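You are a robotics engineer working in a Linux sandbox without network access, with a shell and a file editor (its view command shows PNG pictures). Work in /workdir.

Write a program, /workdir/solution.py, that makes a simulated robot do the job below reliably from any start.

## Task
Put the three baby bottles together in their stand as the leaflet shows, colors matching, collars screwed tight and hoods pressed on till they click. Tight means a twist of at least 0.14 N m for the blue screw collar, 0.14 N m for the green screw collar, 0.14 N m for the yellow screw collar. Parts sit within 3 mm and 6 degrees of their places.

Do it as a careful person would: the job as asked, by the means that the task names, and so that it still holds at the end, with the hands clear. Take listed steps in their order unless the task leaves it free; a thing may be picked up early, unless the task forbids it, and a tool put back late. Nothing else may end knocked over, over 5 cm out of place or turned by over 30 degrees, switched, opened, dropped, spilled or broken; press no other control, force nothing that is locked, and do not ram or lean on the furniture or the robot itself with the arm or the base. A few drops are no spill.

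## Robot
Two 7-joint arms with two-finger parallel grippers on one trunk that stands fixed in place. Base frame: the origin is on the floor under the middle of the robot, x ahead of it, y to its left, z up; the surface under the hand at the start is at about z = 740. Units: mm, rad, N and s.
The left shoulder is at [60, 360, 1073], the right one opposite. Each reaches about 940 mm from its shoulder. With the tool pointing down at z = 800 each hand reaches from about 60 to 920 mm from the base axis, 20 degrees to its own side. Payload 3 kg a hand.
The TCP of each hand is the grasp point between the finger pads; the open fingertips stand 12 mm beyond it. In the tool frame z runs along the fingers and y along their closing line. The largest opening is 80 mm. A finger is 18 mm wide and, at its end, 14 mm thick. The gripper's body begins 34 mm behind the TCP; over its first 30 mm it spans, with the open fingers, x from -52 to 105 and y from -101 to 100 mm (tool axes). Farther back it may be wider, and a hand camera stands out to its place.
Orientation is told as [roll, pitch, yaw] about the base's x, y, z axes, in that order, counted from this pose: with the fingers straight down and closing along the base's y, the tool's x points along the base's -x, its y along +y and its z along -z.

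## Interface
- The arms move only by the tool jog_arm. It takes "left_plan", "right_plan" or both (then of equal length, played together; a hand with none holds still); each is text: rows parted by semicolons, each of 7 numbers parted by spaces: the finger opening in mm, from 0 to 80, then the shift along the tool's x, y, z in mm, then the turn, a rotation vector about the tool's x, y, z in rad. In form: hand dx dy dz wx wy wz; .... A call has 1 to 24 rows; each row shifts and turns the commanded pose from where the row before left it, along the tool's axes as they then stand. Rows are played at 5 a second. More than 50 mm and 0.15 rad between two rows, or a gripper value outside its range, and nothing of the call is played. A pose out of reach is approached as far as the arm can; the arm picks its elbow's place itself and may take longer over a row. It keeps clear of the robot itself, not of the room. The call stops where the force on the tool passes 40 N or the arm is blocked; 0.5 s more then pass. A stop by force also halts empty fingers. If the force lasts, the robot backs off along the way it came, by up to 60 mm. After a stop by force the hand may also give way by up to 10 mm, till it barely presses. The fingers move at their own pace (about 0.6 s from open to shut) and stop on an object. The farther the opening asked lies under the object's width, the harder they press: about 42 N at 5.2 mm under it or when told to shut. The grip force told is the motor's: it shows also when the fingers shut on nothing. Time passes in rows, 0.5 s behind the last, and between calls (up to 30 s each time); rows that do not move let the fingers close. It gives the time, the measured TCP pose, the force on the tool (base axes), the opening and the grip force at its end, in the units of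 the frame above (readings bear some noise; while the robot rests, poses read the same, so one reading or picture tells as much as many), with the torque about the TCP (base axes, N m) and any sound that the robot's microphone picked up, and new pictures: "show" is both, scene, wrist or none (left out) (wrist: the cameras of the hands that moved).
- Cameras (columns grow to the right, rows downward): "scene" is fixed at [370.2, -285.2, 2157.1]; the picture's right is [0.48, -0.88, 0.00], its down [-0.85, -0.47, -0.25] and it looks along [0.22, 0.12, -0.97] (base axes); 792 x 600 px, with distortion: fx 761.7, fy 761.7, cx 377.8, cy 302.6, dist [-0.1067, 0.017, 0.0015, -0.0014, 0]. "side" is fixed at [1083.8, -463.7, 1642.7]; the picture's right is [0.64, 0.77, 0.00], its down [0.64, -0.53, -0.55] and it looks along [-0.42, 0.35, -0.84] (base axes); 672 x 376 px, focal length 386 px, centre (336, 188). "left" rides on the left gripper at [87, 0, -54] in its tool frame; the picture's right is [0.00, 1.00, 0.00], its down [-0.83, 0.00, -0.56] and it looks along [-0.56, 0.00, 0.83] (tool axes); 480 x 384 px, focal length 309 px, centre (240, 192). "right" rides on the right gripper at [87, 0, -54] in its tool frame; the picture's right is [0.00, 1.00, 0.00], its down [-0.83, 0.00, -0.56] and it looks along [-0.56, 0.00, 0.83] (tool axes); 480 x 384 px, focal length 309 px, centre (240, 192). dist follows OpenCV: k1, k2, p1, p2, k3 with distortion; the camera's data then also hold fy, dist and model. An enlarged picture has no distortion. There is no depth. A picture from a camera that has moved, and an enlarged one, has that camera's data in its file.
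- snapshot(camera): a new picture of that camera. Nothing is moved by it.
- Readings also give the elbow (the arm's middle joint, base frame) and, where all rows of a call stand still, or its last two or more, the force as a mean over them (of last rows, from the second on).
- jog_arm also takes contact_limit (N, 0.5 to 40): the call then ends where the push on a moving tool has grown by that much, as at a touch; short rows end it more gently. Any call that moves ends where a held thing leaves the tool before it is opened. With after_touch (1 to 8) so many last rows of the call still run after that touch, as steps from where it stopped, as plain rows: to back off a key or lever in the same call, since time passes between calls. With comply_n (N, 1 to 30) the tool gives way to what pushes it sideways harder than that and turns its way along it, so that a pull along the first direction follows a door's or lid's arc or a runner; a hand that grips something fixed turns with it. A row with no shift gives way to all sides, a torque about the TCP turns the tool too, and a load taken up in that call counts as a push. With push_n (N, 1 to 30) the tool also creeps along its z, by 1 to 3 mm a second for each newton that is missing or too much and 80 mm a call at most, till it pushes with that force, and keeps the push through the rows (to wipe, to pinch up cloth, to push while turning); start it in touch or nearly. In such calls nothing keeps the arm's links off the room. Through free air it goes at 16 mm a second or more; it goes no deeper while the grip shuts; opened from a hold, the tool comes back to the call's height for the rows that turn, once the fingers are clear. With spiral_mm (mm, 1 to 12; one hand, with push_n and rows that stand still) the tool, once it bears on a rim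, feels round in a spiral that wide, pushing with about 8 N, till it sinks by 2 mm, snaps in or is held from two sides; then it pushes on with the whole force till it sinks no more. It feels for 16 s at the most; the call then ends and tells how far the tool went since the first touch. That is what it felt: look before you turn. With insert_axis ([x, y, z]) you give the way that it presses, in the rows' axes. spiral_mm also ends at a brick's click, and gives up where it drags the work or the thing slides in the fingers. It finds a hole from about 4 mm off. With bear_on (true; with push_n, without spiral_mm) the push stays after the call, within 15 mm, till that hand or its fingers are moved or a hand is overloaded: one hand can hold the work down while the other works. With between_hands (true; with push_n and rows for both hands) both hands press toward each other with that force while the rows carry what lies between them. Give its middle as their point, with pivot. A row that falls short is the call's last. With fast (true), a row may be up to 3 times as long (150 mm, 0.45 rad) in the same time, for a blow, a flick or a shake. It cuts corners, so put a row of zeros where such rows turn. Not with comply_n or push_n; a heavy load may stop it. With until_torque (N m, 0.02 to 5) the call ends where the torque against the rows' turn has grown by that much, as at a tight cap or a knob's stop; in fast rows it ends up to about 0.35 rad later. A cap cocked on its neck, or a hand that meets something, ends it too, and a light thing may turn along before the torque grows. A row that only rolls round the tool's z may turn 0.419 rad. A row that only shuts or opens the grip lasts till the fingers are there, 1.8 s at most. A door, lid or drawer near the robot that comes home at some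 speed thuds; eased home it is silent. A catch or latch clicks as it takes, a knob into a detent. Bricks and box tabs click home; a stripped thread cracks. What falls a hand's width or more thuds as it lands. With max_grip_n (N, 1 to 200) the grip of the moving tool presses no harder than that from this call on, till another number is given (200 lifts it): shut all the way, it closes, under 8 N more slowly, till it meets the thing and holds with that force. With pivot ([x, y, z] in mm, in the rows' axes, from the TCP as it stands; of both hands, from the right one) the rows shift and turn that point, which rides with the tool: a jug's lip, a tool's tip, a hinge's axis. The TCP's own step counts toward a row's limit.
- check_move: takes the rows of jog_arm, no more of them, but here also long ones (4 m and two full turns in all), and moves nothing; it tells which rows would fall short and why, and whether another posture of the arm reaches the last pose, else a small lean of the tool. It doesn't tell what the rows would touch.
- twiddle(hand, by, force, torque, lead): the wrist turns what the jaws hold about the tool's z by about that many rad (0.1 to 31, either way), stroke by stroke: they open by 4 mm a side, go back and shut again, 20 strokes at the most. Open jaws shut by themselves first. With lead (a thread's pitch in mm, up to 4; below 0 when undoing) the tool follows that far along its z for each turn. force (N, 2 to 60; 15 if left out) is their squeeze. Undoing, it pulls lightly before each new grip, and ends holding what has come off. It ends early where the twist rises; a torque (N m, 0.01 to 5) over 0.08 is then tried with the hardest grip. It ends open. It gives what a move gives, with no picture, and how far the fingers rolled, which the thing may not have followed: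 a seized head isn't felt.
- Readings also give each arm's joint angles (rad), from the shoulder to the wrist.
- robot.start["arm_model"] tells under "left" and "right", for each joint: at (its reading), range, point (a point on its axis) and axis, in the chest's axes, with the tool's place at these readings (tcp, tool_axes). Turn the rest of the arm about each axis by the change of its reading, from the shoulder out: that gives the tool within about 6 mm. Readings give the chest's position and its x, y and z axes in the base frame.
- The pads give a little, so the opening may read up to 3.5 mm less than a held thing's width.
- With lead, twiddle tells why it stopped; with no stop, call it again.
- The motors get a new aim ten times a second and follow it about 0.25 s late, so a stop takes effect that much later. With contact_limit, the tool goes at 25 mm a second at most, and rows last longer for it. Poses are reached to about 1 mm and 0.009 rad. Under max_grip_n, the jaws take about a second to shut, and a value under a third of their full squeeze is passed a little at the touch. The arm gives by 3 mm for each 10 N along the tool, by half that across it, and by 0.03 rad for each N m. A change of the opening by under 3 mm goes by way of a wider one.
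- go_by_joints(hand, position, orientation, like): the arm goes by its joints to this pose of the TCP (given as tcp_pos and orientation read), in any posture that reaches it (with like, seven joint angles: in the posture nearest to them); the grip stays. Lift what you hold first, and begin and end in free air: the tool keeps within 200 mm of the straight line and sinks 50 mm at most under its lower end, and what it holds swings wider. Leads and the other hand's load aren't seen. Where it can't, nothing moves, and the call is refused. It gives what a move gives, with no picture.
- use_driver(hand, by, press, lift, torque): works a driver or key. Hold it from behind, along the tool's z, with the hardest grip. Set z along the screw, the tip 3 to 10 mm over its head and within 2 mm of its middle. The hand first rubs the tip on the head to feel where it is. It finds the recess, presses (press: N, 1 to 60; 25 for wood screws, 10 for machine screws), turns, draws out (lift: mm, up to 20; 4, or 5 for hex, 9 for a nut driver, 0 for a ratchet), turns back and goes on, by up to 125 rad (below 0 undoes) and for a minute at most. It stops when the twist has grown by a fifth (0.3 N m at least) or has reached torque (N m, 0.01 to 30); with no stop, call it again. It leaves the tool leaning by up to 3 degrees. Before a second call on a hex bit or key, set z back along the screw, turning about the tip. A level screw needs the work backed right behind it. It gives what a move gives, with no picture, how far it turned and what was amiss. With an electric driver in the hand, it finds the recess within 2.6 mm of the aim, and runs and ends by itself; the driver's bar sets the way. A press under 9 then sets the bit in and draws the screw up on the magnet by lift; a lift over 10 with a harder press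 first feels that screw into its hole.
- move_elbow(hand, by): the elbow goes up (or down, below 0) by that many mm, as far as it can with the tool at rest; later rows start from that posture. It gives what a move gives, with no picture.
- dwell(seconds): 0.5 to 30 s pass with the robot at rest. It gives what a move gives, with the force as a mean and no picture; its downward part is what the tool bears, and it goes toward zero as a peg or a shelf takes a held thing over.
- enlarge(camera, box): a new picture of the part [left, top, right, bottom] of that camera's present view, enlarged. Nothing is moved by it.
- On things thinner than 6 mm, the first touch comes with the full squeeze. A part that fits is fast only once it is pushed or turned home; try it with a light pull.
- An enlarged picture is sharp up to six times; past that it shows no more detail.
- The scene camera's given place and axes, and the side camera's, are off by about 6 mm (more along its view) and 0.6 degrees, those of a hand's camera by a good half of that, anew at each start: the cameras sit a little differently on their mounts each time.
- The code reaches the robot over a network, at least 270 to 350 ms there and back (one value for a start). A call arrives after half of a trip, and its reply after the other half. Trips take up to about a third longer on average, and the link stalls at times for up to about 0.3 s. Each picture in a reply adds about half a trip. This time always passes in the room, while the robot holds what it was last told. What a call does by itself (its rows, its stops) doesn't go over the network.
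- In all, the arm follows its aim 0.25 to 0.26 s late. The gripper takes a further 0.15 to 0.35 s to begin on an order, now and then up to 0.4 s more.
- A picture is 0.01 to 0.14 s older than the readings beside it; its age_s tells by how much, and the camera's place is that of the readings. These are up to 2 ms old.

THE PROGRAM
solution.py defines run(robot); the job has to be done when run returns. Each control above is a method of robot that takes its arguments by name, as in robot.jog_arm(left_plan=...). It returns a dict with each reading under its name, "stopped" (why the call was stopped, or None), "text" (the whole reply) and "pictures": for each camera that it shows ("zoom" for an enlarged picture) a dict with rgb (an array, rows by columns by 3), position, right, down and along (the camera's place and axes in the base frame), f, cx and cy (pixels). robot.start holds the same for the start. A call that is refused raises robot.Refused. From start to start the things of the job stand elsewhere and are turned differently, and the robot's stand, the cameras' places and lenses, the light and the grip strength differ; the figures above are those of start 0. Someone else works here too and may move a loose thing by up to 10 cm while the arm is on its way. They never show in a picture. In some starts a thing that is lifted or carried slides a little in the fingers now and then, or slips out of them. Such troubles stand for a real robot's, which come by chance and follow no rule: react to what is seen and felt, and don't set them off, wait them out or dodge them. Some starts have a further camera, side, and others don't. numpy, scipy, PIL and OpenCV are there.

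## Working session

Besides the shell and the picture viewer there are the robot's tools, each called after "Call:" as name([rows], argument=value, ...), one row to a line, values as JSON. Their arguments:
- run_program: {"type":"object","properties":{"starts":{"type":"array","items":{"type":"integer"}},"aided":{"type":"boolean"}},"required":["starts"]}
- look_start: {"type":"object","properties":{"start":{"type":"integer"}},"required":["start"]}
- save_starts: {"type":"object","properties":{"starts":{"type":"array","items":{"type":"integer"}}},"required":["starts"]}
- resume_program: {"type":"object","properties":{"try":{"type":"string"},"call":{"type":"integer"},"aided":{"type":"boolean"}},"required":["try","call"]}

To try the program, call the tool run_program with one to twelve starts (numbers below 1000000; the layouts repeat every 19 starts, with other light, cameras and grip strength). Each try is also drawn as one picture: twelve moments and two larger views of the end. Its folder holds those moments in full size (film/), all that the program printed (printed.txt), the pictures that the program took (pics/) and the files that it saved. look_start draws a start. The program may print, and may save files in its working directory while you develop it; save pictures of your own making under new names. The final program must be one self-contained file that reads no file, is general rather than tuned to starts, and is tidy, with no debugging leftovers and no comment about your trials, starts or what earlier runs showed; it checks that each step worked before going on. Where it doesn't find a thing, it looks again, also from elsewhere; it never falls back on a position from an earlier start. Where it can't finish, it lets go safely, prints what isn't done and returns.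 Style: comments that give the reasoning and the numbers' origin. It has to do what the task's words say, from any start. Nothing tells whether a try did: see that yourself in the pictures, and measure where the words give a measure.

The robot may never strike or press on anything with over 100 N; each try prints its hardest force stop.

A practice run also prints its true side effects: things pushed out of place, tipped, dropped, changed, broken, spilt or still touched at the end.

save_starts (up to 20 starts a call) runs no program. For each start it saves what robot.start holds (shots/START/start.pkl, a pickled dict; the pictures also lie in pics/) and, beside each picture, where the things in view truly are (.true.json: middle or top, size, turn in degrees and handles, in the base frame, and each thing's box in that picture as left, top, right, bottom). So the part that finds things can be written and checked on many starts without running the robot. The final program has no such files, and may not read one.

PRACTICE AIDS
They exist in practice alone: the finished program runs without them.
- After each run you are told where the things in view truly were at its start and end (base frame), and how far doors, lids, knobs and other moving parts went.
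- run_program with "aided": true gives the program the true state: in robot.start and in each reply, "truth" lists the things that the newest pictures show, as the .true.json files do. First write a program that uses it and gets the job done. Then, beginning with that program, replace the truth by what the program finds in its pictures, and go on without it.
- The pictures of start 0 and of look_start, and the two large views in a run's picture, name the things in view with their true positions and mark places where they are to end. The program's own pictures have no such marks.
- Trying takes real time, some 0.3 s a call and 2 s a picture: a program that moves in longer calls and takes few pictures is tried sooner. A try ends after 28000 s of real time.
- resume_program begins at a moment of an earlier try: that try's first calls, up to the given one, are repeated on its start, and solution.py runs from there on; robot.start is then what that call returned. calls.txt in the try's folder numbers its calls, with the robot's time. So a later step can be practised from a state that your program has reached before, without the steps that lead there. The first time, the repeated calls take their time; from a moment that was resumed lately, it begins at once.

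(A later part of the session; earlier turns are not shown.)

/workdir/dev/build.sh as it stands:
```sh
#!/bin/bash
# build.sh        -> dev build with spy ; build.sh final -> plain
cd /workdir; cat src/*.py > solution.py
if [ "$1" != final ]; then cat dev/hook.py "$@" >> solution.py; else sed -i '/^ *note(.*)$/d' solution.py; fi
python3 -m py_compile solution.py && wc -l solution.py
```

```bash
cd /workdir; dev/build.sh final; python3 dev/unused.py; awk 'length>120' solution.py; grep -n -i -e 'note(' -e '_tb' -e 'truth' -e 'open(' -e 'trial' -e 'start [0-9]' solution.py; cat src/20_vision.py
```

```text
2120 solution.py
unused def __post_init__
unused def __str__

# --------------------------------------------------------------------------
# Seeing
# --------------------------------------------------------------------------

# The paints' RGB relative to the grey table's, read off pictures.
PAINT = {"blue": (0.61, 1, 1.46), "green": (0.58, 1, 0.59),
         "yellow": (1.28, 1, 0.32), "amber": (1.31, 1, 0.63)}
# Two colour differences that are zero for every grey, in light or shade.
CHROMA = np.array([[1, -1, 0], [0.5, 0.5, -1]], np.float32)


class View:
    """A picture and the camera that took it."""

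    def __init__(self, picture):
        self.rgb = np.asarray(picture["rgb"], np.float32)
        self.size = np.array(self.rgb.shape[1::-1])
        self.position = np.array(picture["position"], float)
        self.axes = np.array([picture[name] for name in ("right", "down", "along")], float)
        self.focal = np.array([picture["f"], picture.get("fy", picture["f"])], float)
        self.centre = np.array([picture["cx"], picture["cy"]], float)
        self.distortion = np.array(picture.get("dist", np.zeros(5)), float)
        self.signal, self.mask, self.grey = {}, {}, None
        self.known = []    # the things whose places were known when it was taken

    def corrected(self, error):
        """The same view with the camera shifted and turned, in its own axes, by error[:3] and error[3:]."""
        view = copy.copy(self)
        view.position = self.position + error[:3] @ self.axes
        view.axes = turn(error[3:]) @ self.axes
        return view

    def project(self, points):
        local = (points - self.position) @ self.axes.T
        flat = local[..., :2] / np.maximum(local[..., 2:], 1.0)
        if self.distortion.any():
            k1, k2, p1, p2, k3 = self.distortion
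            x, y = flat[..., 0], flat[..., 1]
            rr = x * x + y * y
            radial = 1 + rr * (k1 + rr * (k2 + rr * k3))
            flat = np.stack([x * radial + 2 * p1 * x * y + p2 * (rr + 2 * x * x),
                             y * radial + 2 * p2 * x * y + p1 * (rr + 2 * y * y)], -1)
        return flat * self.focal + self.centre

    def on_level(self, pixel, height):
        """Where the ray through a pixel meets a level plane; None if it runs too flat."""
        flat = ((np.asarray(pixel, float) - self.centre) / self.focal).reshape(1, 1, 2)
        ray = np.append(cv2.undistortPoints(flat, np.eye(3), self.distortion), 1) @ self.axes
        if ray[2] > -0.2 or height >= self.position[2]:
            return None
        return self.position + ray * (height - self.position[2]) / ray[2]

    def scale(self, point):
        """Pixels per mm at a point."""
        return self.focal[0] / max((point - self.position) @ self.axes[2], 20.0)

    def shows(self, pixels, border=2):
        return np.all((pixels >= border) & (pixels < self.size - 1 - border), axis=-1)

    def before(self, thing):
        """The known things that may hide this one; a ring is too low and open to."""
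        return [other for other in self.known
                if other.kind != "ring" and (other.kind, other.colour) != (thing.kind, thing.colour)]

    def table_colour(self):
        """The median colour over the middle of the work area, which is mostly bare table."""
        x, y = np.meshgrid(np.arange(620, 860, 6), np.arange(-450, 451, 6))
        pixels = self.project(np.c_[x.ravel(), y.ravel(), np.full(x.size, TABLE)])
        column, row = pixels[self.shows(pixels)].astype(int).T
        return np.median(self.rgb[row, column], axis=0)

    def sort_colours(self, table_colour):
        """Work out, for each paint, how much of it each pixel has (signal) and which pixels are of it (mask)."""
        rgb = cv2.GaussianBlur(self.rgb, (0, 0), 0.7) / table_colour.astype(np.float32)
        self.grey = rgb.mean(axis=2)
        chroma = rgb @ CHROMA.T
        strength = np.linalg.norm(chroma, axis=2) + 1e-6
        # The paints' saturation is 0.6 to 1; half of that cuts blurred edges in the middle and
        # leaves out what shimmers through a bottle. The offset quiets the grain in deep shade.
        vivid = strength / (self.grey + 0.05) > 0.28
        for name, paint in PAINT.items():
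            self.signal[name] = chroma @ unit(CHROMA @ np.float32(paint))
            self.mask[name] = vivid & (self.signal[name] > np.cos(0.5) * strength)
        # Yellow and amber share their hue, but yellow has less than half as much blue as green.
        # Its blurred fringe is as pale as amber, so it takes in two pixels around it.
        deep = self.mask["yellow"] & (rgb[..., 2] + 0.04 < 0.48 * (rgb[..., 1] + 0.04))
        deep = cv2.morphologyEx(deep.astype(np.uint8), cv2.MORPH_OPEN, np.ones((2, 2), np.uint8))
        near_deep = cv2.dilate(deep, np.ones((5, 5), np.uint8)) > 0
        self.mask["yellow"] &= near_deep
        self.mask["amber"] &= ~near_deep

    def paint_of(self, thing):
        """The mask of a thing's colour. Gloss pales yellow to amber, which only a collar must be told from."""
        if thing.colour == "yellow" and thing.kind != "collar":
            return self.mask["yellow"] | self.mask["amber"]
        return self.mask[thing.colour]


class Outline:
    """The convex outline that some points have in a picture."""

    def __init__(self, points, pixels):
        order = cv2.convexHull(pixels.astype(np.float32), returnPoints=False)[:, 0]
        self.points, self.pixels = points[order], pixels[order]
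        side = np.roll(self.pixels, -1, axis=0) - self.pixels
        self.lengths = np.linalg.norm(side, axis=1) + 1e-9
        self.normals = np.c_[side[:, 1], -side[:, 0]] / self.lengths[:, None]

    def outside(self, pixels):
        """How far pixels lie outside (below 0: inside)."""
        return (pixels @ self.normals.T - np.sum(self.pixels * self.normals, axis=1)).max(axis=1)

    def samples(self):
        """Points of the body and outward normals, some three pixels apart along the outline."""
        run = np.r_[0, np.cumsum(self.lengths)]
        where = np.linspace(0, run[-1], int(np.clip(run[-1] / 3, 12, 120)), endpoint=False)
        side = np.searchsorted(run, where, side="right") - 1
        share = ((where - run[side]) / self.lengths[side])[:, None]
        following = np.roll(self.points, -1, axis=0)
        return self.points[side] * (1 - share) + following[side] * share, self.normals[side]

    def drawn(self, low, high):
        """Which pixels of the box from `low` to `high` lie inside."""
        corners = np.int32(np.clip(self.pixels - low, -5000, 5000) * 16)
        return cv2.fillConvexPoly(np.zeros((high - low)[::-1], np.uint8), corners, 1, shift=4) > 0


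def outlines(view, thing):
    """The outlines of a thing's coloured pieces, and those whose common part is cut out of them."""
    bore = thing.shape.bore
    if thing.shape.clear:
        # The band's inside pales behind the clear plastic, so it is open at the end that faces the camera.
        height = (view.position - thing.foot) @ thing.axis
        bore = bore[:1] if height < bore[0][0, 2] else bore[1:] if height > bore[1][0, 2] else []
    return [[Outline(points, view.project(thing.place(points))) for points in group]
            for group in (thing.shape.pieces, bore)]


def contour(view, thing):
    """Points (in the thing's frame) where its colour should end, and the way out of it in the picture."""
    pieces, holes = outlines(view, thing)
    points, normals = [], []
    for outline in pieces + holes:
        point, normal = outline.samples()
        pixels = view.project(thing.place(point))
        keep = view.shows(pixels)
        if outline in pieces:
            for other in pieces:
                keep &= other.outside(pixels) > -0.3
            if holes:
                keep &= np.max([hole.outside(pixels) for hole in holes], axis=0) > 2
        else:
            normal = -normal
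            keep &= np.min([piece.outside(pixels) for piece in pieces], axis=0) < -2
            for other in holes:
                keep &= other.outside(pixels) < 0.3
        points.append(point[keep])
        normals.append(normal[keep])
    points, normals = np.vstack(points), np.vstack(normals)
    placed, keep = thing.place(points), np.ones(len(points), bool)
    for other in view.before(thing):
        keep &= ~other.hides(view.position, placed)
    return points[keep], normals[keep]


def sample(image, pixels, order=1):
    return map_coordinates(image, [pixels[..., 1], pixels[..., 0]], order=order, mode="nearest")


def find_edges(view, thing, reach):
    """Search `reach` mm to both sides of the contour for where the thing's colour really ends.

    Gives the contour points with an edge, their normals, the edges' pixels and
    the number of points that were tried.
    """
    points, normals = contour(view, thing)
    pixels = view.project(thing.place(points))
    span = max(reach * view.scale(thing.at(thing.shape.coloured_middle)), 2.0)
    steps = np.arange(-span - 1, span + 1.01, 0.5)
    lines = pixels[:, None] + steps[:, None] * normals[:, None]
    ahead = normals[:, None]
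    signal, mask = view.signal[thing.colour], view.paint_of(thing).view(np.uint8)
    fall = sample(signal, lines - ahead) - sample(signal, lines + ahead)
    # Shading makes steps inside a colour too; an edge has the paint behind it and none before it.
    is_edge = (sample(mask, lines - 2 * ahead, 0) > 0) & (sample(mask, lines + 3 * ahead, 0) == 0)
    best = np.argmax((fall * is_edge)[:, 1:-1], axis=1) + 1
    index = np.arange(len(points))
    before, peak, after = (fall[index, best + k] for k in (-1, 0, 1))
    found = is_edge[index, best] & (peak > 0.02) & (peak >= before) & (peak >= after)
    offset = steps[best] + 0.25 * (before - after) / np.minimum(before - 2 * peak + after, -1e-6)
    return points[found], normals[found], (pixels + offset[:, None] * normals)[found], len(points)


def fit(model, spread, reaches=(6, 3, 1.5)):
    """Find the numbers x for which model(x), a list of (view, thing), fits the colour edges best.

    `spread` tells how far from zero each number is expected to lie. Also gives,
    for each pair, the share of its contour that lies on an edge.
    """
    spread = np.asarray(spread, float)
    x = np.zeros(len(spread))
    for reach in reaches:
        edges = [find_edges(view, thing, reach) for view, thing in model(x)]

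        def misses(x):
            return [np.sum((view.project(thing.place(points)) - pixels) * normals, axis=1)
                    for (view, thing), (points, normals, pixels, _) in zip(model(x), edges)]

        start = np.concatenate(misses(x))
        slopes = np.stack([(np.concatenate(misses(x + step)) - start) * 100
                           for step in np.diag(spread / 100)], axis=1)
        step, weights = np.zeros(len(x)), np.ones(len(start))
        for _ in range(8):
            # Neighbouring edges err together, so each counts as if it were good to two pixels.
            weighted = slopes.T * weights / 2.0 ** 2
            step = -np.linalg.solve(weighted @ slopes + np.eye(len(x)), weighted @ start + x / spread)
            miss = np.abs(start + slopes @ step)
            usual = max(1.5 * np.median(miss), 0.5) if len(miss) else 1.0
            weights = 1 / (1 + (miss / usual) ** 2) ** 2
        x = x + step * spread
    shares = [np.sum(np.abs(miss) < max(1.0, view.scale(thing.foot))) / max(tried * thing.shape.crisp, 20)
              for miss, (view, thing), (*_, tried) in zip(misses(x), model(x), edges)]
    return x, np.minimum(shares, 1)


def overlap(view, thing):
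    """How well the thing's drawn shape and its colour's pixels there agree, from 0 to 1."""
    pieces, holes = outlines(view, thing)
    corners = np.vstack([piece.pixels for piece in pieces])
    if view.shows(corners).mean() < 0.75:
        return 0.0
    halo = max(4 * view.scale(thing.foot), 3)
    low = np.maximum(corners.min(axis=0) - halo, 0).astype(int)
    high = np.minimum(corners.max(axis=0) + halo + 1, view.size).astype(int)
    body = np.any([piece.drawn(low, high) for piece in pieces], axis=0)
    telling = cv2.distanceTransform(np.uint8(~body), cv2.DIST_L2, 3) < halo
    if holes:
        body &= ~np.all([hole.drawn(low, high) for hole in holes], axis=0)
    rim = thing.place(np.vstack([piece.points for piece in pieces]))
    for other in view.before(thing):
        if other.hides(view.position, rim).any():
            telling &= ~Outline(other.shape.surface, view.project(other.place(other.shape.surface))).drawn(low, high)
    seen = view.paint_of(thing)[low[1]:high[1], low[0]:high[0]]
    # With less than half of it in view, the picture tells that much less.
    return np.sum(body & seen & telling) / max(np.sum((body | seen) & telling), np.sum(body) / 2, 1)


def settle(view, thing, reaches=(6, 3, 1.5)):
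    """Slide a standing thing over its level onto its edges; gives it and the share that fits."""
    x, shares = fit(lambda x: [(view, thing.moved([*x, 0]))], [20, 20], reaches)
    return thing.moved([*x, 0]), shares[0]


def blobs(view, mask):
    """The middles of a mask's patches; a long patch may be two things and gives its ends too."""
    count, labels, stats, middles = cv2.connectedComponentsWithStats(mask.view(np.uint8))
    for index in range(1, count):
        point = view.on_level(middles[index], TABLE + 20)
        if point is None or not in_work_area(point):
            continue
        # Parts show 400 to 3500 square mm of their paint.
        area = stats[index, cv2.CC_STAT_AREA] / view.scale(point) ** 2
        if 120 < area < 12000:
            yield middles[index]
            pixels = np.argwhere(labels == index)[:, ::-1] - middles[index]
            variance, directions = np.linalg.eigh(np.cov(pixels.T))
            if area > 1200 and variance[1] > 2 * variance[0]:
                yield from (middles[index] + side * np.sqrt(variance[1]) * directions[:, 1] for side in (-1, 1))


def in_work_area(point):
    """Ahead of the robot and within the 940 mm that an arm reaches, with some to spare."""
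    return point[0] > 400 and np.hypot(point[0] - 60, abs(point[1]) - 360) < 1000


def detect(view, kind, colour):
    """All places where an upright thing of this kind and colour fits the picture, and how well.

    A thing in plain view scores 0.6 to 1. A hood also half fits where a collar lies, but the collar fits better.
    """
    level = TABLE + SHAPES["base"].height if kind == "ring" else TABLE
    found = []
    for pixel in blobs(view, view.mask[colour]):
        middle = view.on_level(pixel, level + SHAPES[kind].coloured_middle)
        if middle is None:
            continue
        if kind == "bottle":
            # Only the near side of the band shows, and its middle lies 19 mm before the axis.
            middle[:2] += 19 * unit(middle[:2] - view.position[:2])
        thing, share = settle(view, Thing(kind, colour, np.array([*middle[:2], level])), (10, 4, 2))
        score = share * overlap(view, thing) if share > 0.5 else 0
        if score > 0.45:
            found.append((thing, score))
    return found


def strays(view, colour):
    """The mask of the pixels of one colour that belong to no known thing."""
    claimed = np.zeros(view.size[::-1], bool)
    for thing in view.known:
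        if thing.colour == colour and (thing.middle - view.position) @ view.axes[2] > 40:
            for piece in outlines(view, thing)[0]:
                claimed |= piece.drawn(np.zeros(2, int), view.size)
    return view.mask[colour] & (cv2.dilate(np.uint8(claimed), np.ones((7, 7), np.uint8)) == 0)


def clear_edges(view, thing):
    """How plainly the outline of a bottle's clear body shows as steps of brightness, from 0 to 1."""
    steps = []
    for piece in thing.shape.clear:
        points, normals = Outline(piece, view.project(thing.place(piece))).samples()
        pixels = view.project(thing.place(points))
        # The outline is placed by the short band, so its far ends may be a few pixels off.
        lines = sample(view.grey, pixels[:, None] + np.arange(-4, 5)[:, None] * normals[:, None])
        steps.append(np.minimum(np.abs(lines[:, 3:] - lines[:, :-3]).max(axis=1) / 0.15, 1) * view.shows(pixels))
    return np.concatenate(steps).mean()


def locate(views, part, near, leaflet):
    """Find a part near a point, however it lies, in pictures from several sides; gives it and how well it fits."""
    steps = np.arange(-120, 121, 5)
    grid = np.stack(np.meshgrid(near[0] + steps, near[1] + steps, TABLE + np.arange(8, 170, 5)), -1).reshape(-1, 3)
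    # Its colour's middle is where the lines of sight through the stray patches meet, but for those that end
    # on the leaflet's pictures.
    votes = np.zeros(len(grid))
    for view in views:
        pixels, rays = view.project(grid), grid - view.position
        patches = cv2.GaussianBlur(np.float32(strays(view, part.colour)), (0, 0), 16 * view.scale(near))
        ends = view.position + rays * (TABLE - view.position[2]) / rays[:, 2:]
        votes += np.sqrt(sample(patches, pixels)) * view.shows(pixels) * (not leaflet or leaflet.clearance(ends) > 0)
    middle = grid[np.argmax(votes)]

    def agreement(thing):
        sunk = TABLE - 2 - thing.place(np.vstack(thing.shape.pieces))[:, 2].min()
        return np.mean([overlap(view, thing) for view in views]) - 0.03 * max(sunk, 0)

    def refined(thing):
        across = turn_between(UP, thing.axis)[:, :2]

        def model(x):
            moved = thing.moved(x[:3], across @ x[3:], middle)
            return [(view, moved) for view in views]

        x, shares = fit(model, [10, 10, 10, 0.4, 0.4], (10, 7, 5, 3, 2, 1.5))
        return model(x)[0][1], shares.mean() * agreement(model(x)[0][1])

    axes = [np.cos(tilt) * UP + np.sin(tilt) * heading(angle) for tilt in np.linspace(0, np.pi, 7)
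            for angle in np.linspace(0, 2 * np.pi, max(int(14 * np.sin(tilt)), 1), endpoint=False)]
    guesses = [Thing(part.kind, part.colour, middle - part.shape.coloured_middle * axis, axis) for axis in axes]
    guesses.sort(key=lambda guess: -sum(overlap(view, guess) for view in views))
    best = max(map(refined, guesses[:12] + [guess for guess in guesses[12:] if abs(guess.axis[2]) > 0.99]),
               key=lambda result: result[1])
    # A fit can get stuck some 0.3 rad off, so the best one is tipped to all sides and tried again.
    tips = [turn_between(UP, best[0].axis) @ (0.3 * heading(angle)) for angle in np.arange(6) * np.pi / 3]
    thing, score = max([best] + [refined(best[0].moved(0, tip, middle)) for tip in tips], key=lambda result: result[1])
    if thing.shape.clear:
        # The band looks the same either way round; only the clear body tells where the neck is.
        flipped = replace(thing, foot=thing.at(2 * thing.shape.coloured_middle), axis=-thing.axis)
        thing = max(thing, flipped, key=lambda bottle: np.mean([clear_edges(view, bottle) for view in views])
                    - 0.03 * max(TABLE - 4 - bottle.bottom, 0))
    return thing, score


def find_leaflet(views):
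    """Find the leaflet's front edge: 420 mm of white with bare table before it. None if there is none.

    The pictures are laid flat onto the table and averaged. That keeps the edge,
    which lies on the table, and fades the white bottles and arms, which each
    picture casts elsewhere.
    """
    cell, half, centre = 4.0, 170, np.array([900.0, 0.0, TABLE])
    steps = (np.arange(2 * half + 1) - half) * cell
    grid = centre + np.stack([*np.meshgrid(steps, steps), np.zeros((len(steps),) * 2)], axis=-1)
    total, count = np.zeros((2, *grid.shape[:2]), np.float32)
    for view in views:
        pixels = view.project(grid)
        grey = sample(view.grey, pixels)
        telling = view.shows(pixels) & (grey > 0.55)    # darker than that are the fingers
        total += telling * np.clip((grey - 1.3) / 0.2, -1, 1)    # paper is 1.5 to 2 times as bright as the table
        count += telling
    white = total / np.maximum(count, 1)
    best, leaflet = 1.2, None
    for facing in np.radians(np.arange(-60, 61, 1.5)):
        turned = cv2.warpAffine(white, cv2.getRotationMatrix2D((half, half), np.degrees(facing), 1), white.shape)
        strips = cv2.blur(turned, (5, int(Leaflet.WIDTH / cell)))
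        # The sheet goes on for far behind its edge, unlike the stand's white base,
        # and has table to both sides of it, unlike the wall.
        score = 0.7 * np.roll(strips, -3, 1) + 0.3 * np.roll(strips, -26, 1) - np.roll(strips, 3, 1)
        patches = np.roll(cv2.blur(turned, (5, 12)), -3, 1)
        score -= 0.5 * np.maximum(np.roll(patches, 62, 0), np.roll(patches, -62, 0))
        # It is put up to be read, so it stands ahead of the robot.
        score[np.hypot(*np.meshgrid(1.8 * steps, steps)) > 450] = 0
        row, column = np.unravel_index(np.argmax(score), score.shape)
        if score[row, column] > best:
            best = score[row, column]
            leaflet = Leaflet(centre + turn(facing * UP) @ [steps[column], steps[row], 0], facing)
    return leaflet
```

```bash
cd /workdir; grep -n -A12 '^class Job' solution.py; cp solution.py dev/final_v1.py
```

```text
1399:class Job:
1400-    def __init__(self, robot):
1401-        self.robot = robot
1402-        self.arms = [Arm(robot, "left"), Arm(robot, "right")]
1403-        self.table = None
1404-        self.unchecked = {}       # for the stacks that are due for a check, how many pictures have to show them right
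1405-        self.caught = set()       # the parts that can't be lifted off their bottles any more
1406-        self.fast = set()         # of those, the ones that are tight or have clicked
1407-        self.drawn = np.zeros(3)  # how far the hands have shifted the stand along x and y, and turned it
1408-        self.aside = np.zeros(3)  # of that shift, what only served to get at a part
1409-        self.unturned = {}        # for a collar and an arm, at what height its camera shows it before any stroke
1410-
1411-    # ---- getting about
```

Call:
run_program(starts=[400,401,402,403,404,405,406,407,408,409,410,411])

```text
start 400: the program ran to its end; ended at 1261 s after 530 calls; force stops 0; side effects: none; picture: runs/038_start400/film.png
truly, at the start (base frame, mm): baby bottle stand middle [698.0, -123.0, 754.0], turned -89.0 degrees; blue baby bottle middle [588.0, -111.0, 794.0], turned -167.0 degrees; bottle nipple middle [601.0, 41.0, 761.0], turned 58.0 degrees; green baby bottle middle [811.0, -176.0, 794.0], turned -81.0 degrees; bottle nipple middle [778.0, -32.0, 761.0], turned -165.0 degrees; yellow baby bottle middle [734.0, -469.0, 794.0], turned 36.0 degrees; bottle nipple middle [611.0, -188.0, 761.0], turned 147.0 degrees; blue screw collar middle [593.0, -353.0, 748.0], turned 143.0 degrees; blue bottle hood middle [650.0, 347.0, 762.0], turned -50.0 degrees; green screw collar middle [811.0, 196.0, 748.0], turned 15.0 degrees; green bottle hood middle [581.0, -268.0, 762.0], turned 172.0 degrees; yellow screw collar middle [784.0, -351.0, 748.0], turned 96.0 degrees; yellow bottle hood middle [561.0, 162.0, 762.0], turned -49.0 degrees
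truly, at the end (base frame, mm): baby bottle stand middle [701.0, -121.0, 754.0], turned -90.0 degrees; blue baby bottle middle [701.0, -45.0, 800.0], turned -158.0 degrees; bottle nipple middle [700.0, -45.0, 869.0], turned 71.0 degrees; green baby bottle middle [701.0, -122.0, 800.0], turned -41.0 degrees; bottle nipple middle [702.0, -197.0, 869.0], turned 128.0 degrees; yellow baby bottle middle [702.0, -197.0, 800.0], turned 97.0 degrees; bottle nipple middle [702.0, -121.0, 869.0], turned 139.0 degrees; blue screw collar middle [701.0, -45.0, 852.0], turned -131.0 degrees; blue bottle hood middle [701.0, -45.0, 877.0], turned -81.0 degrees; green screw collar middle [701.0, -122.0, 852.0], turned 24.0 degrees; green bottle hood middle [701.0, -122.0, 877.0], turned -152.0 degrees; yellow screw collar middle [702.0, -197.0, 852.0], turned 139.0 degrees; yellow bottle hood middle [702.0, -197.0, 877.0], turned -60.0 degrees
While trying to put the nipple on the blue bottle: the nipple was not where it had been.
All three bottles are put together.

start 401: the program ran to its end; ended at 1272 s after 587 calls; force stops 0; side effects: none; picture: runs/038_start401/film.png
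truly, at the start (base frame, mm): baby bottle stand middle [755.0, -34.0, 754.0], turned -94.0 degrees; blue baby bottle middle [760.0, 300.0, 794.0], turned -9.0 degrees; bottle nipple middle [685.0, 404.0, 761.0], turned -3.0 degrees; green baby bottle middle [813.0, -238.0, 794.0], turned -145.0 degrees; bottle nipple middle [601.0, 93.0, 761.0], turned -111.0 degrees; yellow baby bottle middle [759.0, -332.0, 794.0], turned -1.0 degrees; bottle nipple middle [854.0, -25.0, 761.0], turned -45.0 degrees; blue screw collar middle [659.0, -310.0, 748.0], turned -39.0 degrees; blue bottle hood middle [677.0, 313.0, 762.0], turned 156.0 degrees; green screw collar middle [614.0, 205.0, 748.0], turned -106.0 degrees; green bottle hood middle [619.0, -190.0, 762.0], turned -68.0 degrees; yellow screw collar middle [614.0, -83.0, 748.0], turned 81.0 degrees; yellow bottle hood middle [841.0, 171.0, 762.0], turned -7.0 degrees
truly, at the end (base frame, mm): baby bottle stand middle [758.0, -33.0, 754.0], turned -94.0 degrees; blue baby bottle middle [764.0, 42.0, 800.0], turned -37.0 degrees; bottle nipple middle [752.0, -109.0, 869.0], turned -65.0 degrees; green baby bottle middle [758.0, -34.0, 800.0], turned -110.0 degrees; bottle nipple middle [764.0, 42.0, 869.0], turned -115.0 degrees; yellow baby bottle middle [751.0, -109.0, 800.0], turned 32.0 degrees; bottle nipple middle [759.0, -33.0, 869.0], turned 114.0 degrees; blue screw collar middle [764.0, 42.0, 852.0], turned -44.0 degrees; blue bottle hood middle [764.0, 42.0, 877.0], turned 119.0 degrees; green screw collar middle [758.0, -34.0, 852.0], turned -116.0 degrees; green bottle hood middle [758.0, -34.0, 877.0], turned -43.0 degrees; yellow screw collar middle [751.0, -109.0, 852.0], turned 65.0 degrees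; yellow bottle hood middle [751.0, -109.0, 877.0], turned 7.0 degrees
While trying to put the collar on the blue bottle: the fingers shut to 0.0 mm on the blue collar.
While trying to put the collar on the blue bottle: the blue collar was not where it had been.
All three bottles are put together.

start 402: the program ran to its end; ended at 1148 s after 548 calls; force stops 0; side effects: none; picture: runs/038_start402/film.png
truly, at the start (base frame, mm): baby bottle stand middle [707.0, -40.0, 754.0], turned -103.0 degrees; blue baby bottle middle [603.0, 140.0, 794.0], turned -56.0 degrees; bottle nipple middle [606.0, 322.0, 761.0], turned 21.0 degrees; green baby bottle middle [859.0, -379.0, 794.0], turned 58.0 degrees; bottle nipple middle [558.0, -255.0, 761.0], turned 164.0 degrees; yellow baby bottle middle [767.0, -239.0, 794.0], turned 143.0 degrees; bottle nipple middle [571.0, 32.0, 761.0], turned -174.0 degrees; blue screw collar middle [611.0, -490.0, 748.0], turned -70.0 degrees; blue bottle hood middle [718.0, 136.0, 762.0], turned 144.0 degrees; green screw collar middle [857.0, 211.0, 748.0], turned -177.0 degrees; green bottle hood middle [631.0, -349.0, 762.0], turned -10.0 degrees; yellow screw collar middle [587.0, -117.0, 748.0], turned -138.0 degrees; yellow bottle hood middle [745.0, 259.0, 762.0], turned -76.0 degrees
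truly, at the end (base frame, mm): baby bottle stand middle [710.0, -40.0, 754.0], turned -103.0 degrees; blue baby bottle middle [727.0, 35.0, 800.0], turned -121.0 degrees; green baby bottle middle [710.0, -40.0, 800.0], turned 86.0 degrees; yellow baby bottle middle [692.0, -114.0, 800.0], turned 145.0 degrees; blue screw collar middle [727.0, 35.0, 852.0], turned -44.0 degrees; blue bottle hood middle [727.0, 35.0, 877.0], turned 137.0 degrees; green screw collar middle [710.0, -40.0, 852.0], turned 108.0 degrees; green bottle hood middle [710.0, -40.0, 877.0], turned 14.0 degrees; yellow screw collar middle [692.0, -114.0, 852.0], turned -143.0 degrees; yellow bottle hood middle [692.0, -114.0, 877.0], turned -98.0 degrees
While trying to put the green bottle in its ring: the green bottle slipped in the right hand.
While trying to put the nipple on the yellow bottle: the nipple was not where it had been.
All three bottles are put together.

start 403: the program ran to its end; ended at 1095 s after 532 calls; force stops 0; side effects: none; picture: runs/038_start403/film.png
truly, at the start (base frame, mm): baby bottle stand middle [747.0, -113.0, 754.0], turned -102.0 degrees; blue baby bottle middle [581.0, -158.0, 794.0], turned 122.0 degrees; bottle nipple middle [820.0, 51.0, 761.0], turned -91.0 degrees; green baby bottle middle [561.0, -338.0, 794.0], turned 91.0 degrees; bottle nipple middle [608.0, -406.0, 761.0], turned -88.0 degrees; yellow baby bottle middle [767.0, -561.0, 794.0], turned -106.0 degrees; bottle nipple middle [768.0, -331.0, 761.0], turned 116.0 degrees; blue screw collar middle [741.0, -398.0, 748.0], turned 86.0 degrees; blue bottle hood middle [577.0, 253.0, 762.0], turned 101.0 degrees; green screw collar middle [696.0, 175.0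, 748.0], turned -161.0 degrees; green bottle hood middle [637.0, -554.0, 762.0], turned -147.0 degrees; yellow screw collar middle [582.0, -248.0, 748.0], turned 47.0 degrees; yellow bottle hood middle [684.0, 62.0, 762.0], turned 147.0 degrees
truly, at the end (base frame, mm): baby bottle stand middle [751.0, -113.0, 754.0], turned -102.0 degrees; blue baby bottle middle [767.0, -38.0, 800.0], turned 134.0 degrees; bottle nipple middle [768.0, -38.0, 869.0], turned -52.0 degrees; green baby bottle middle [751.0, -113.0, 800.0], turned 125.0 degrees; yellow baby bottle middle [734.0, -187.0, 800.0], turned -90.0 degrees; bottle nipple middle [751.0, -113.0, 869.0], turned 113.0 degrees; blue bottle hood middle [767.0, -38.0, 877.0], turned 83.0 degrees; green screw collar middle [751.0, -113.0, 852.0], turned 173.0 degrees; green bottle hood middle [751.0, -113.0, 877.0], turned -108.0 degrees; yellow screw collar middle [734.0, -187.0, 852.0], turned 56.0 degrees; yellow bottle hood middle [734.0, -187.0, 877.0], turned 170.0 degrees
While trying to put the hood on the green bottle: the green hood was not where it had been.
All three bottles are put together.

start 404: the program ran to its end; ended at 1139 s after 540 calls; force stops 0; side effects: none; picture: runs/038_start404/film.png
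truly, at the start (base frame, mm): baby bottle stand middle [815.0, -128.0, 754.0], turned 95.0 degrees; blue baby bottle middle [689.0, 171.0, 794.0], turned 19.0 degrees; bottle nipple middle [685.0, 242.0, 761.0], turned 58.0 degrees; green baby bottle middle [704.0, -55.0, 794.0], turned -110.0 degrees; bottle nipple middle [587.0, 23.0, 761.0], turned -38.0 degrees; yellow baby bottle middle [699.0, -382.0, 794.0], turned -122.0 degrees; bottle nipple middle [599.0, 224.0, 761.0], turned -148.0 degrees; blue screw collar middle [630.0, -275.0, 748.0], turned 148.0 degrees; blue bottle hood middle [730.0, 77.0, 762.0], turned -174.0 degrees; green screw collar middle [812.0, 172.0, 748.0], turned 90.0 degrees; green bottle hood middle [709.0, -494.0, 762.0], turned 99.0 degrees; yellow screw collar middle [644.0, -148.0, 748.0], turned -106.0 degrees; yellow bottle hood middle [701.0, 392.0, 762.0], turned 81.0 degrees; leaflet middle [985.0, -120.0, 873.0], turned -89.0 degrees
truly, at the end (base frame, mm): baby bottle stand middle [806.0, -132.0, 754.0], turned 101.0 degrees; blue baby bottle middle [821.0, -207.0, 800.0], turned -22.0 degrees; bottle nipple middle [792.0, -57.0, 869.0], turned 25.0 degrees; green baby bottle middle [807.0, -132.0, 800.0], turned -76.0 degrees; yellow baby bottle middle [792.0, -58.0, 800.0], turned -57.0 degrees; bottle nipple middle [807.0, -131.0, 869.0], turned 174.0 degrees; blue bottle hood middle [821.0, -207.0, 877.0], turned -128.0 degrees; green screw collar middle [807.0, -132.0, 852.0], turned 121.0 degrees; green bottle hood middle [807.0, -132.0, 877.0], turned 162.0 degrees; yellow bottle hood middle [792.0, -58.0, 877.0], turned 64.0 degrees
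All three bottles are put together.

start 405: the program ran to its end; ended at 1248 s after 619 calls; force stops 0; side effects: none; picture: runs/038_start405/film.png
truly, at the start (base frame, mm): baby bottle stand middle [791.0, -87.0, 754.0], turned 40.0 degrees; blue baby bottle middle [818.0, 79.0, 794.0], turned -77.0 degrees; bottle nipple middle [713.0, -244.0, 761.0], turned -127.0 degrees; green baby bottle middle [836.0, -382.0, 794.0], turned 177.0 degrees; bottle nipple middle [757.0, -413.0, 761.0], turned 174.0 degrees; yellow baby bottle middle [747.0, -339.0, 794.0], turned -71.0 degrees; bottle nipple middle [609.0, -238.0, 761.0], turned 135.0 degrees; blue screw collar middle [926.0, -485.0, 748.0], turned 58.0 degrees; blue bottle hood middle [642.0, 169.0, 762.0], turned 67.0 degrees; green screw collar middle [625.0, 37.0, 748.0], turned 97.0 degrees; green bottle hood middle [743.0, -495.0, 762.0], turned 69.0 degrees; yellow screw collar middle [580.0, -486.0, 748.0], turned 98.0 degrees; yellow bottle hood middle [706.0, 295.0, 762.0], turned -58.0 degrees
truly, at the end (base frame, mm): baby bottle stand middle [755.0, -108.0, 754.0], turned 67.0 degrees; blue baby bottle middle [725.0, -178.0, 800.0], turned -109.0 degrees; bottle nipple middle [756.0, -107.0, 869.0], turned -91.0 degrees; green baby bottle middle [755.0, -108.0, 800.0], turned -140.0 degrees; bottle nipple middle [785.0, -38.0, 869.0], turned -171.0 degrees; yellow baby bottle middle [784.0, -38.0, 800.0], turned -20.0 degrees; bottle nipple middle [726.0, -178.0, 869.0], turned 132.0 degrees; blue screw collar middle [725.0, -178.0, 852.0], turned -1.0 degrees; blue bottle hood middle [725.0, -178.0, 877.0], turned 41.0 degrees; green screw collar middle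 [755.0, -108.0, 852.0], turned 88.0 degrees; green bottle hood middle [755.0, -108.0, 877.0], turned 100.0 degrees; yellow screw collar middle [784.0, -38.0, 852.0], turned 125.0 degrees; yellow bottle hood middle [784.0, -38.0, 877.0], turned -89.0 degrees
While trying to put the yellow bottle in its ring: the yellow bottle slipped in the right hand.
While trying to put the nipple on the blue bottle: the nipple slipped in the right hand.
While trying to put the nipple on the yellow bottle: the nipple slipped in the right hand.
All three bottles are put together.

start 406: the program ran to its end; ended at 1126 s after 527 calls; force stops 0; side effects: none; picture: runs/038_start406/film.png
truly, at the start (base frame, mm): baby bottle stand middle [726.0, -170.0, 754.0], turned -94.0 degrees; blue baby bottle middle [893.0, 163.0, 794.0], turned -121.0 degrees; bottle nipple middle [831.0, -179.0, 761.0], turned -107.0 degrees; green baby bottle middle [643.0, -420.0, 794.0], turned 10.0 degrees; bottle nipple middle [843.0, -291.0, 761.0], turned 90.0 degrees; yellow baby bottle middle [732.0, -346.0, 794.0], turned 153.0 degrees; bottle nipple middle [650.0, 39.0, 761.0], turned -36.0 degrees; blue screw collar middle [686.0, -524.0, 748.0], turned -166.0 degrees; blue bottle hood middle [696.0, 120.0, 762.0], turned -22.0 degrees; green screw collar middle [760.0, 20.0, 748.0], turned -6.0 degrees; green bottle hood middle [797.0, -496.0, 762.0], turned 88.0 degrees; yellow screw collar middle [827.0, -379.0, 748.0], turned -88.0 degrees; yellow bottle hood middle [711.0, 256.0, 762.0], turned 91.0 degrees
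truly, at the end (base frame, mm): baby bottle stand middle [730.0, -168.0, 754.0], turned -93.0 degrees; blue baby bottle middle [734.0, -92.0, 800.0], turned -121.0 degrees; bottle nipple middle [735.0, -91.0, 869.0], turned 110.0 degrees; green baby bottle middle [730.0, -168.0, 800.0], turned 70.0 degrees; bottle nipple middle [731.0, -168.0, 869.0], turned 105.0 degrees; yellow baby bottle middle [727.0, -243.0, 800.0], turned 156.0 degrees; bottle nipple middle [727.0, -244.0, 869.0], turned -68.0 degrees; blue screw collar middle [734.0, -92.0, 852.0], turned -108.0 degrees; blue bottle hood middle [734.0, -92.0, 877.0], turned -16.0 degrees; green screw collar middle [730.0, -168.0, 852.0], turned -10.0 degrees; green bottle hood middle [730.0, -168.0, 877.0], turned 131.0 degrees; yellow screw collar middle [727.0, -243.0, 852.0], turned -66.0 degrees; yellow bottle hood middle [727.0, -243.0, 877.0], turned 61.0 degrees
All three bottles are put together.

start 407: the program ran to its end; ended at 1322 s after 600 calls; force stops 0; side effects: none; picture: runs/038_start407/film.png
truly, at the start (base frame, mm): baby bottle stand middle [825.0, -143.0, 754.0], turned -98.0 degrees; blue baby bottle middle [770.0, 256.0, 794.0], turned -126.0 degrees; bottle nipple middle [776.0, 349.0, 761.0], turned 122.0 degrees; green baby bottle middle [716.0, -263.0, 794.0], turned -176.0 degrees; bottle nipple middle [719.0, -151.0, 761.0], turned 134.0 degrees; yellow baby bottle middle [735.0, 49.0, 794.0], turned 171.0 degrees; bottle nipple middle [619.0, 75.0, 761.0], turned -115.0 degrees; blue screw collar middle [694.0, -44.0, 748.0], turned 72.0 degrees; blue bottle hood middle [902.0, 350.0, 762.0], turned 92.0 degrees; green screw collar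 middle [856.0, 118.0, 748.0], turned -94.0 degrees; green bottle hood middle [751.0, -379.0, 762.0], turned -170.0 degrees; yellow screw collar middle [695.0, 136.0, 748.0], turned 12.0 degrees; yellow bottle hood middle [674.0, 282.0, 762.0], turned 107.0 degrees
truly, at the end (base frame, mm): baby bottle stand middle [805.0, -154.0, 754.0], turned -83.0 degrees; blue baby bottle middle [796.0, -79.0, 800.0], turned -150.0 degrees; bottle nipple middle [814.0, -229.0, 869.0], turned 68.0 degrees; green baby bottle middle [805.0, -154.0, 800.0], turned -134.0 degrees; bottle nipple middle [806.0, -154.0, 869.0], turned 136.0 degrees; yellow baby bottle middle [814.0, -229.0, 800.0], turned -157.0 degrees; bottle nipple middle [796.0, -79.0, 869.0], turned -135.0 degrees; blue screw collar middle [796.0, -79.0, 852.0], turned 99.0 degrees; blue bottle hood middle [796.0, -79.0, 877.0], turned 82.0 degrees; green screw collar middle [805.0, -154.0, 852.0], turned -90.0 degrees; green bottle hood middle [805.0, -154.0, 877.0], turned -118.0 degrees; yellow screw collar middle [814.0, -229.0, 852.0], turned 19.0 degrees; yellow bottle hood middle [814.0, -229.0, 877.0], turned 99.0 degrees
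While trying to put the hood on the blue bottle: the blue hood was not where it had been.
All three bottles are put together.

start 408: the program ran to its end; ended at 1214 s after 580 calls; force stops 0; side effects: none; picture: runs/038_start408/film.png
truly, at the start (base frame, mm): baby bottle stand middle [800.0, 120.0, 754.0], turned -86.0 degrees; blue baby bottle middle [708.0, 451.0, 794.0], turned -116.0 degrees; bottle nipple middle [592.0, 76.0, 761.0], turned -132.0 degrees; green baby bottle middle [642.0, -258.0, 794.0], turned -114.0 degrees; bottle nipple middle [684.0, -382.0, 761.0], turned -93.0 degrees; yellow baby bottle middle [754.0, -59.0, 794.0], turned 111.0 degrees; bottle nipple middle [713.0, -137.0, 761.0], turned 30.0 degrees; blue screw collar middle [896.0, -260.0, 748.0], turned -110.0 degrees; blue bottle hood middle [612.0, 342.0, 762.0], turned -152.0 degrees; green screw collar middle [693.0, 49.0, 748.0], turned 68.0 degrees; green bottle hood middle [618.0, -406.0, 762.0], turned -71.0 degrees; yellow screw collar middle [545.0, -248.0, 748.0], turned -102.0 degrees; yellow bottle hood middle [644.0, -53.0, 762.0], turned -146.0 degrees
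truly, at the end (base frame, mm): baby bottle stand middle [798.0, 128.0, 754.0], turned -102.0 degrees; blue baby bottle middle [813.0, 202.0, 800.0], turned -151.0 degrees; bottle nipple middle [814.0, 202.0, 869.0], turned -128.0 degrees; green baby bottle middle [798.0, 128.0, 800.0], turned -138.0 degrees; bottle nipple middle [782.0, 53.0, 869.0], turned -56.0 degrees; yellow baby bottle middle [782.0, 53.0, 800.0], turned 78.0 degrees; bottle nipple middle [798.0, 128.0, 869.0], turned 92.0 degrees; blue screw collar middle [813.0, 202.0, 852.0], turned -79.0 degrees; blue bottle hood middle [813.0, 202.0, 877.0], turned 165.0 degrees; green screw collar middle [798.0, 128.0, 852.0], turned -7.0 degrees; green bottle hood middle [798.0, 128.0, 877.0], turned -58.0 degrees; yellow screw collar middle [782.0, 53.0, 852.0], turned -108.0 degrees; yellow bottle hood middle [782.0, 53.0, 877.0], turned -158.0 degrees
All three bottles are put together.

start 409: the program ran to its end; ended at 1152 s after 535 calls; force stops 0; side effects: none; picture: runs/038_start409/film.png
truly, at the start (base frame, mm): baby bottle stand middle [755.0, 138.0, 754.0], turned -93.0 degrees; blue baby bottle middle [793.0, 330.0, 794.0], turned -136.0 degrees; bottle nipple middle [623.0, -37.0, 761.0], turned -3.0 degrees; green baby bottle middle [602.0, -356.0, 794.0], turned -121.0 degrees; bottle nipple middle [679.0, -46.0, 761.0], turned 18.0 degrees; yellow baby bottle middle [682.0, -138.0, 794.0], turned 15.0 degrees; bottle nipple middle [553.0, 12.0, 761.0], turned 14.0 degrees; blue screw collar middle [789.0, -43.0, 748.0], turned 71.0 degrees; blue bottle hood middle [611.0, 153.0, 762.0], turned 11.0 degrees; green screw collar middle [645.0,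 303.0, 748.0], turned -123.0 degrees; green bottle hood middle [695.0, -284.0, 762.0], turned 60.0 degrees; yellow screw collar middle [775.0, -133.0, 748.0], turned 73.0 degrees; yellow bottle hood middle [718.0, 420.0, 762.0], turned -22.0 degrees
truly, at the end (base frame, mm): baby bottle stand middle [755.0, 137.0, 754.0], turned -95.0 degrees; blue baby bottle middle [761.0, 213.0, 800.0], turned -150.0 degrees; bottle nipple middle [754.0, 136.0, 869.0], turned 10.0 degrees; green baby bottle middle [754.0, 137.0, 800.0], turned -156.0 degrees; bottle nipple middle [749.0, 61.0, 869.0], turned 32.0 degrees; yellow baby bottle middle [749.0, 61.0, 800.0], turned -3.0 degrees; bottle nipple middle [762.0, 213.0, 869.0], turned 37.0 degrees; blue screw collar middle [761.0, 213.0, 852.0], turned 49.0 degrees; blue bottle hood middle [761.0, 213.0, 877.0], turned -6.0 degrees; green screw collar middle [754.0, 137.0, 852.0], turned -172.0 degrees; green bottle hood middle [754.0, 137.0, 877.0], turned 73.0 degrees; yellow screw collar middle [749.0, 61.0, 852.0], turned 83.0 degrees; yellow bottle hood middle [749.0, 61.0, 877.0], turned -76.0 degrees
While trying to put the nipple on the yellow bottle: the nipple was not where it had been.
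All three bottles are put together.

start 410: the program ran to its end; ended at 1137 s after 543 calls; force stops 0; side effects: none; picture: runs/038_start410/film.png
truly, at the start (base frame, mm): baby bottle stand middle [737.0, -14.0, 754.0], turned -90.0 degrees; blue baby bottle middle [619.0, 261.0, 794.0], turned -3.0 degrees; bottle nipple middle [864.0, -12.0, 761.0], turned 174.0 degrees; green baby bottle middle [792.0, -246.0, 794.0], turned 120.0 degrees; bottle nipple middle [730.0, -494.0, 761.0], turned -95.0 degrees; yellow baby bottle middle [712.0, -237.0, 794.0], turned -163.0 degrees; bottle nipple middle [611.0, -78.0, 761.0], turned 74.0 degrees; blue screw collar middle [706.0, -426.0, 748.0], turned 15.0 degrees; blue bottle hood middle [819.0, 152.0, 762.0], turned -100.0 degrees; green screw collar middle [849.0, -93.0, 748.0], turned -156.0 degrees; green bottle hood middle [718.0, -586.0, 762.0], turned 149.0 degrees; yellow screw collar middle [618.0, -239.0, 748.0], turned -105.0 degrees; yellow bottle hood middle [634.0, 138.0, 762.0], turned -5.0 degrees
truly, at the end (base frame, mm): baby bottle stand middle [739.0, -13.0, 754.0], turned -90.0 degrees; blue baby bottle middle [739.0, 63.0, 800.0], turned -50.0 degrees; bottle nipple middle [739.0, -12.0, 869.0], turned 141.0 degrees; green baby bottle middle [738.0, -13.0, 800.0], turned 155.0 degrees; bottle nipple middle [740.0, 63.0, 869.0], turned -29.0 degrees; yellow baby bottle middle [739.0, -89.0, 800.0], turned -163.0 degrees; bottle nipple middle [740.0, -89.0, 869.0], turned 56.0 degrees; blue screw collar middle [739.0, 63.0, 852.0], turned 2.0 degrees; blue bottle hood middle [739.0, 63.0, 877.0], turned -125.0 degrees; green screw collar middle [738.0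, -13.0, 852.0], turned 134.0 degrees; green bottle hood middle [738.0, -13.0, 877.0], turned -149.0 degrees; yellow screw collar middle [739.0, -89.0, 852.0], turned -82.0 degrees; yellow bottle hood middle [739.0, -89.0, 877.0], turned 19.0 degrees
All three bottles are put together.

start 411: the program ran to its end; ended at 1067 s after 520 calls; force stops 0; side effects: none; picture: runs/038_start411/film.png
truly, at the start (base frame, mm): baby bottle stand middle [700.0, -180.0, 754.0], turned -90.0 degrees; blue baby bottle middle [749.0, 76.0, 794.0], turned 135.0 degrees; bottle nipple middle [612.0, -344.0, 761.0], turned -73.0 degrees; green baby bottle middle [803.0, -208.0, 794.0], turned -140.0 degrees; bottle nipple middle [800.0, -280.0, 761.0], turned -110.0 degrees; yellow baby bottle middle [589.0, -188.0, 794.0], turned -18.0 degrees; bottle nipple middle [669.0, 114.0, 761.0], turned -151.0 degrees; blue screw collar middle [720.0, -406.0, 748.0], turned -90.0 degrees; blue bottle hood middle [633.0, 301.0, 762.0], turned 148.0 degrees; green screw collar middle [572.0, 30.0, 748.0], turned -21.0 degrees; green bottle hood middle [733.0, -673.0, 762.0], turned 125.0 degrees; yellow screw collar middle [666.0, -4.0, 748.0], turned -172.0 degrees; yellow bottle hood middle [802.0, 165.0, 762.0], turned 119.0 degrees
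truly, at the end (base frame, mm): baby bottle stand middle [701.0, -178.0, 754.0], turned -90.0 degrees; blue baby bottle middle [702.0, -102.0, 800.0], turned 115.0 degrees; bottle nipple middle [702.0, -102.0, 869.0], turned -65.0 degrees; green baby bottle middle [701.0, -178.0, 800.0], turned -113.0 degrees; bottle nipple middle [700.0, -254.0, 869.0], turned -127.0 degrees; yellow baby bottle middle [700.0, -254.0, 800.0], turned 12.0 degrees; blue screw collar middle [702.0, -102.0, 852.0], turned -51.0 degrees; blue bottle hood middle [702.0, -102.0, 877.0], turned 122.0 degrees; green bottle hood middle [701.0, -178.0, 877.0], turned -169.0 degrees; yellow screw collar middle [700.0, -254.0, 852.0], turned 161.0 degrees; yellow bottle hood middle [700.0, -254.0, 877.0], turned 119.0 degrees
All three bottles are put together.
```

```bash
cd /workdir; ls runs/038_start402 runs/038_start402/film; head -c 1500 runs/038_start402/calls.txt; echo; grep -n -i -e torque -e snap -e click runs/038_start402/calls.txt | grep -v snapshot | cut -c1-260 | tail -30
```

```text
runs/038_start402:
calls.txt
film
film.png
pics
printed.txt
solution.py

runs/038_start402/film:
00_0s.png
01_39s.png
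02_100s.png
03_147s.png
04_206s.png
05_290s.png
06_361s.png
07_504s.png
08_698s.png
09_862s.png
10_1011s.png
11_1148s.png
1 3.0 s jog_arm
2 6.3 s jog_arm
3 6.7 s snapshot
4 7.3 s snapshot
5 9.9 s jog_arm
6 10.2 s snapshot
7 13.2 s jog_arm
8 13.6 s snapshot
9 16.9 s jog_arm
10 19.0 s jog_arm
11 19.4 s snapshot
12 22.3 s jog_arm
13 22.7 s snapshot
14 30.9 s jog_arm
15 31.3 s snapshot
16 34.9 s jog_arm
17 35.3 s snapshot
18 38.9 s jog_arm
19 39.2 s snapshot
20 50.5 s jog_arm
21 55.0 s jog_arm
22 55.4 s snapshot
23 58.9 s jog_arm
24 59.3 s snapshot
25 62.9 s jog_arm
26 63.3 s snapshot
27 76.6 s jog_arm
28 80.6 s jog_arm
29 81.0 s snapshot
30 85.5 s jog_arm
31 87.2 s jog_arm
32 89.4 s jog_arm
33 91.0 s jog_arm
34 92.9 s jog_arm
35 93.3 s snapshot
36 95.0 s jog_arm
37 99.5 s jog_arm
38 99.9 s snapshot
39 102.2 s jog_arm
40 103.7 s jog_arm
41 105.2 s jog_arm
42 108.1 s jog_arm
43 109.6 s jog_arm
44 111.1 s jog_arm
45 113.2 s jog_arm
46 115.3 s jog_arm
47 115.8 s snapshot
48 122.3 s jog_arm
49 122.6 s snapshot
50 126.4 s jog_arm
51 127.9 s jog_arm
52 130.2 s jog_arm
53 132.1 s jog_arm
54 132.5 s snapshot
55 134.2 s jog_arm
56 137.2 s jog_arm
57 138.5 s jog_arm
58 140.4 s dwell
59 141.7 s jog_arm
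60 143.4 s jog_arm
61 145.8 s jog_arm
62 146.2 s snapshot
63 150.4 s jog_arm
64 150.8 s snapshot
65 154.1 s jog_arm
66 154.4 s snapshot
67 157.7 s jog_arm
68 158.1 s snapshot
69 164.2 s jog_arm
70 164.6 s snapshot
71 167.8 s jog_arm
72 168.2 s snapshot
73 172.8 s jog_arm
74 173.2 s snapshot
75 176.8 s jog_arm
76 179.6 s jog_arm
77 181.6 s jog_arm
78 182.1 s snapshot
79 183.8 s jog_arm
80 189.9 s jog_arm
81 191.8
```

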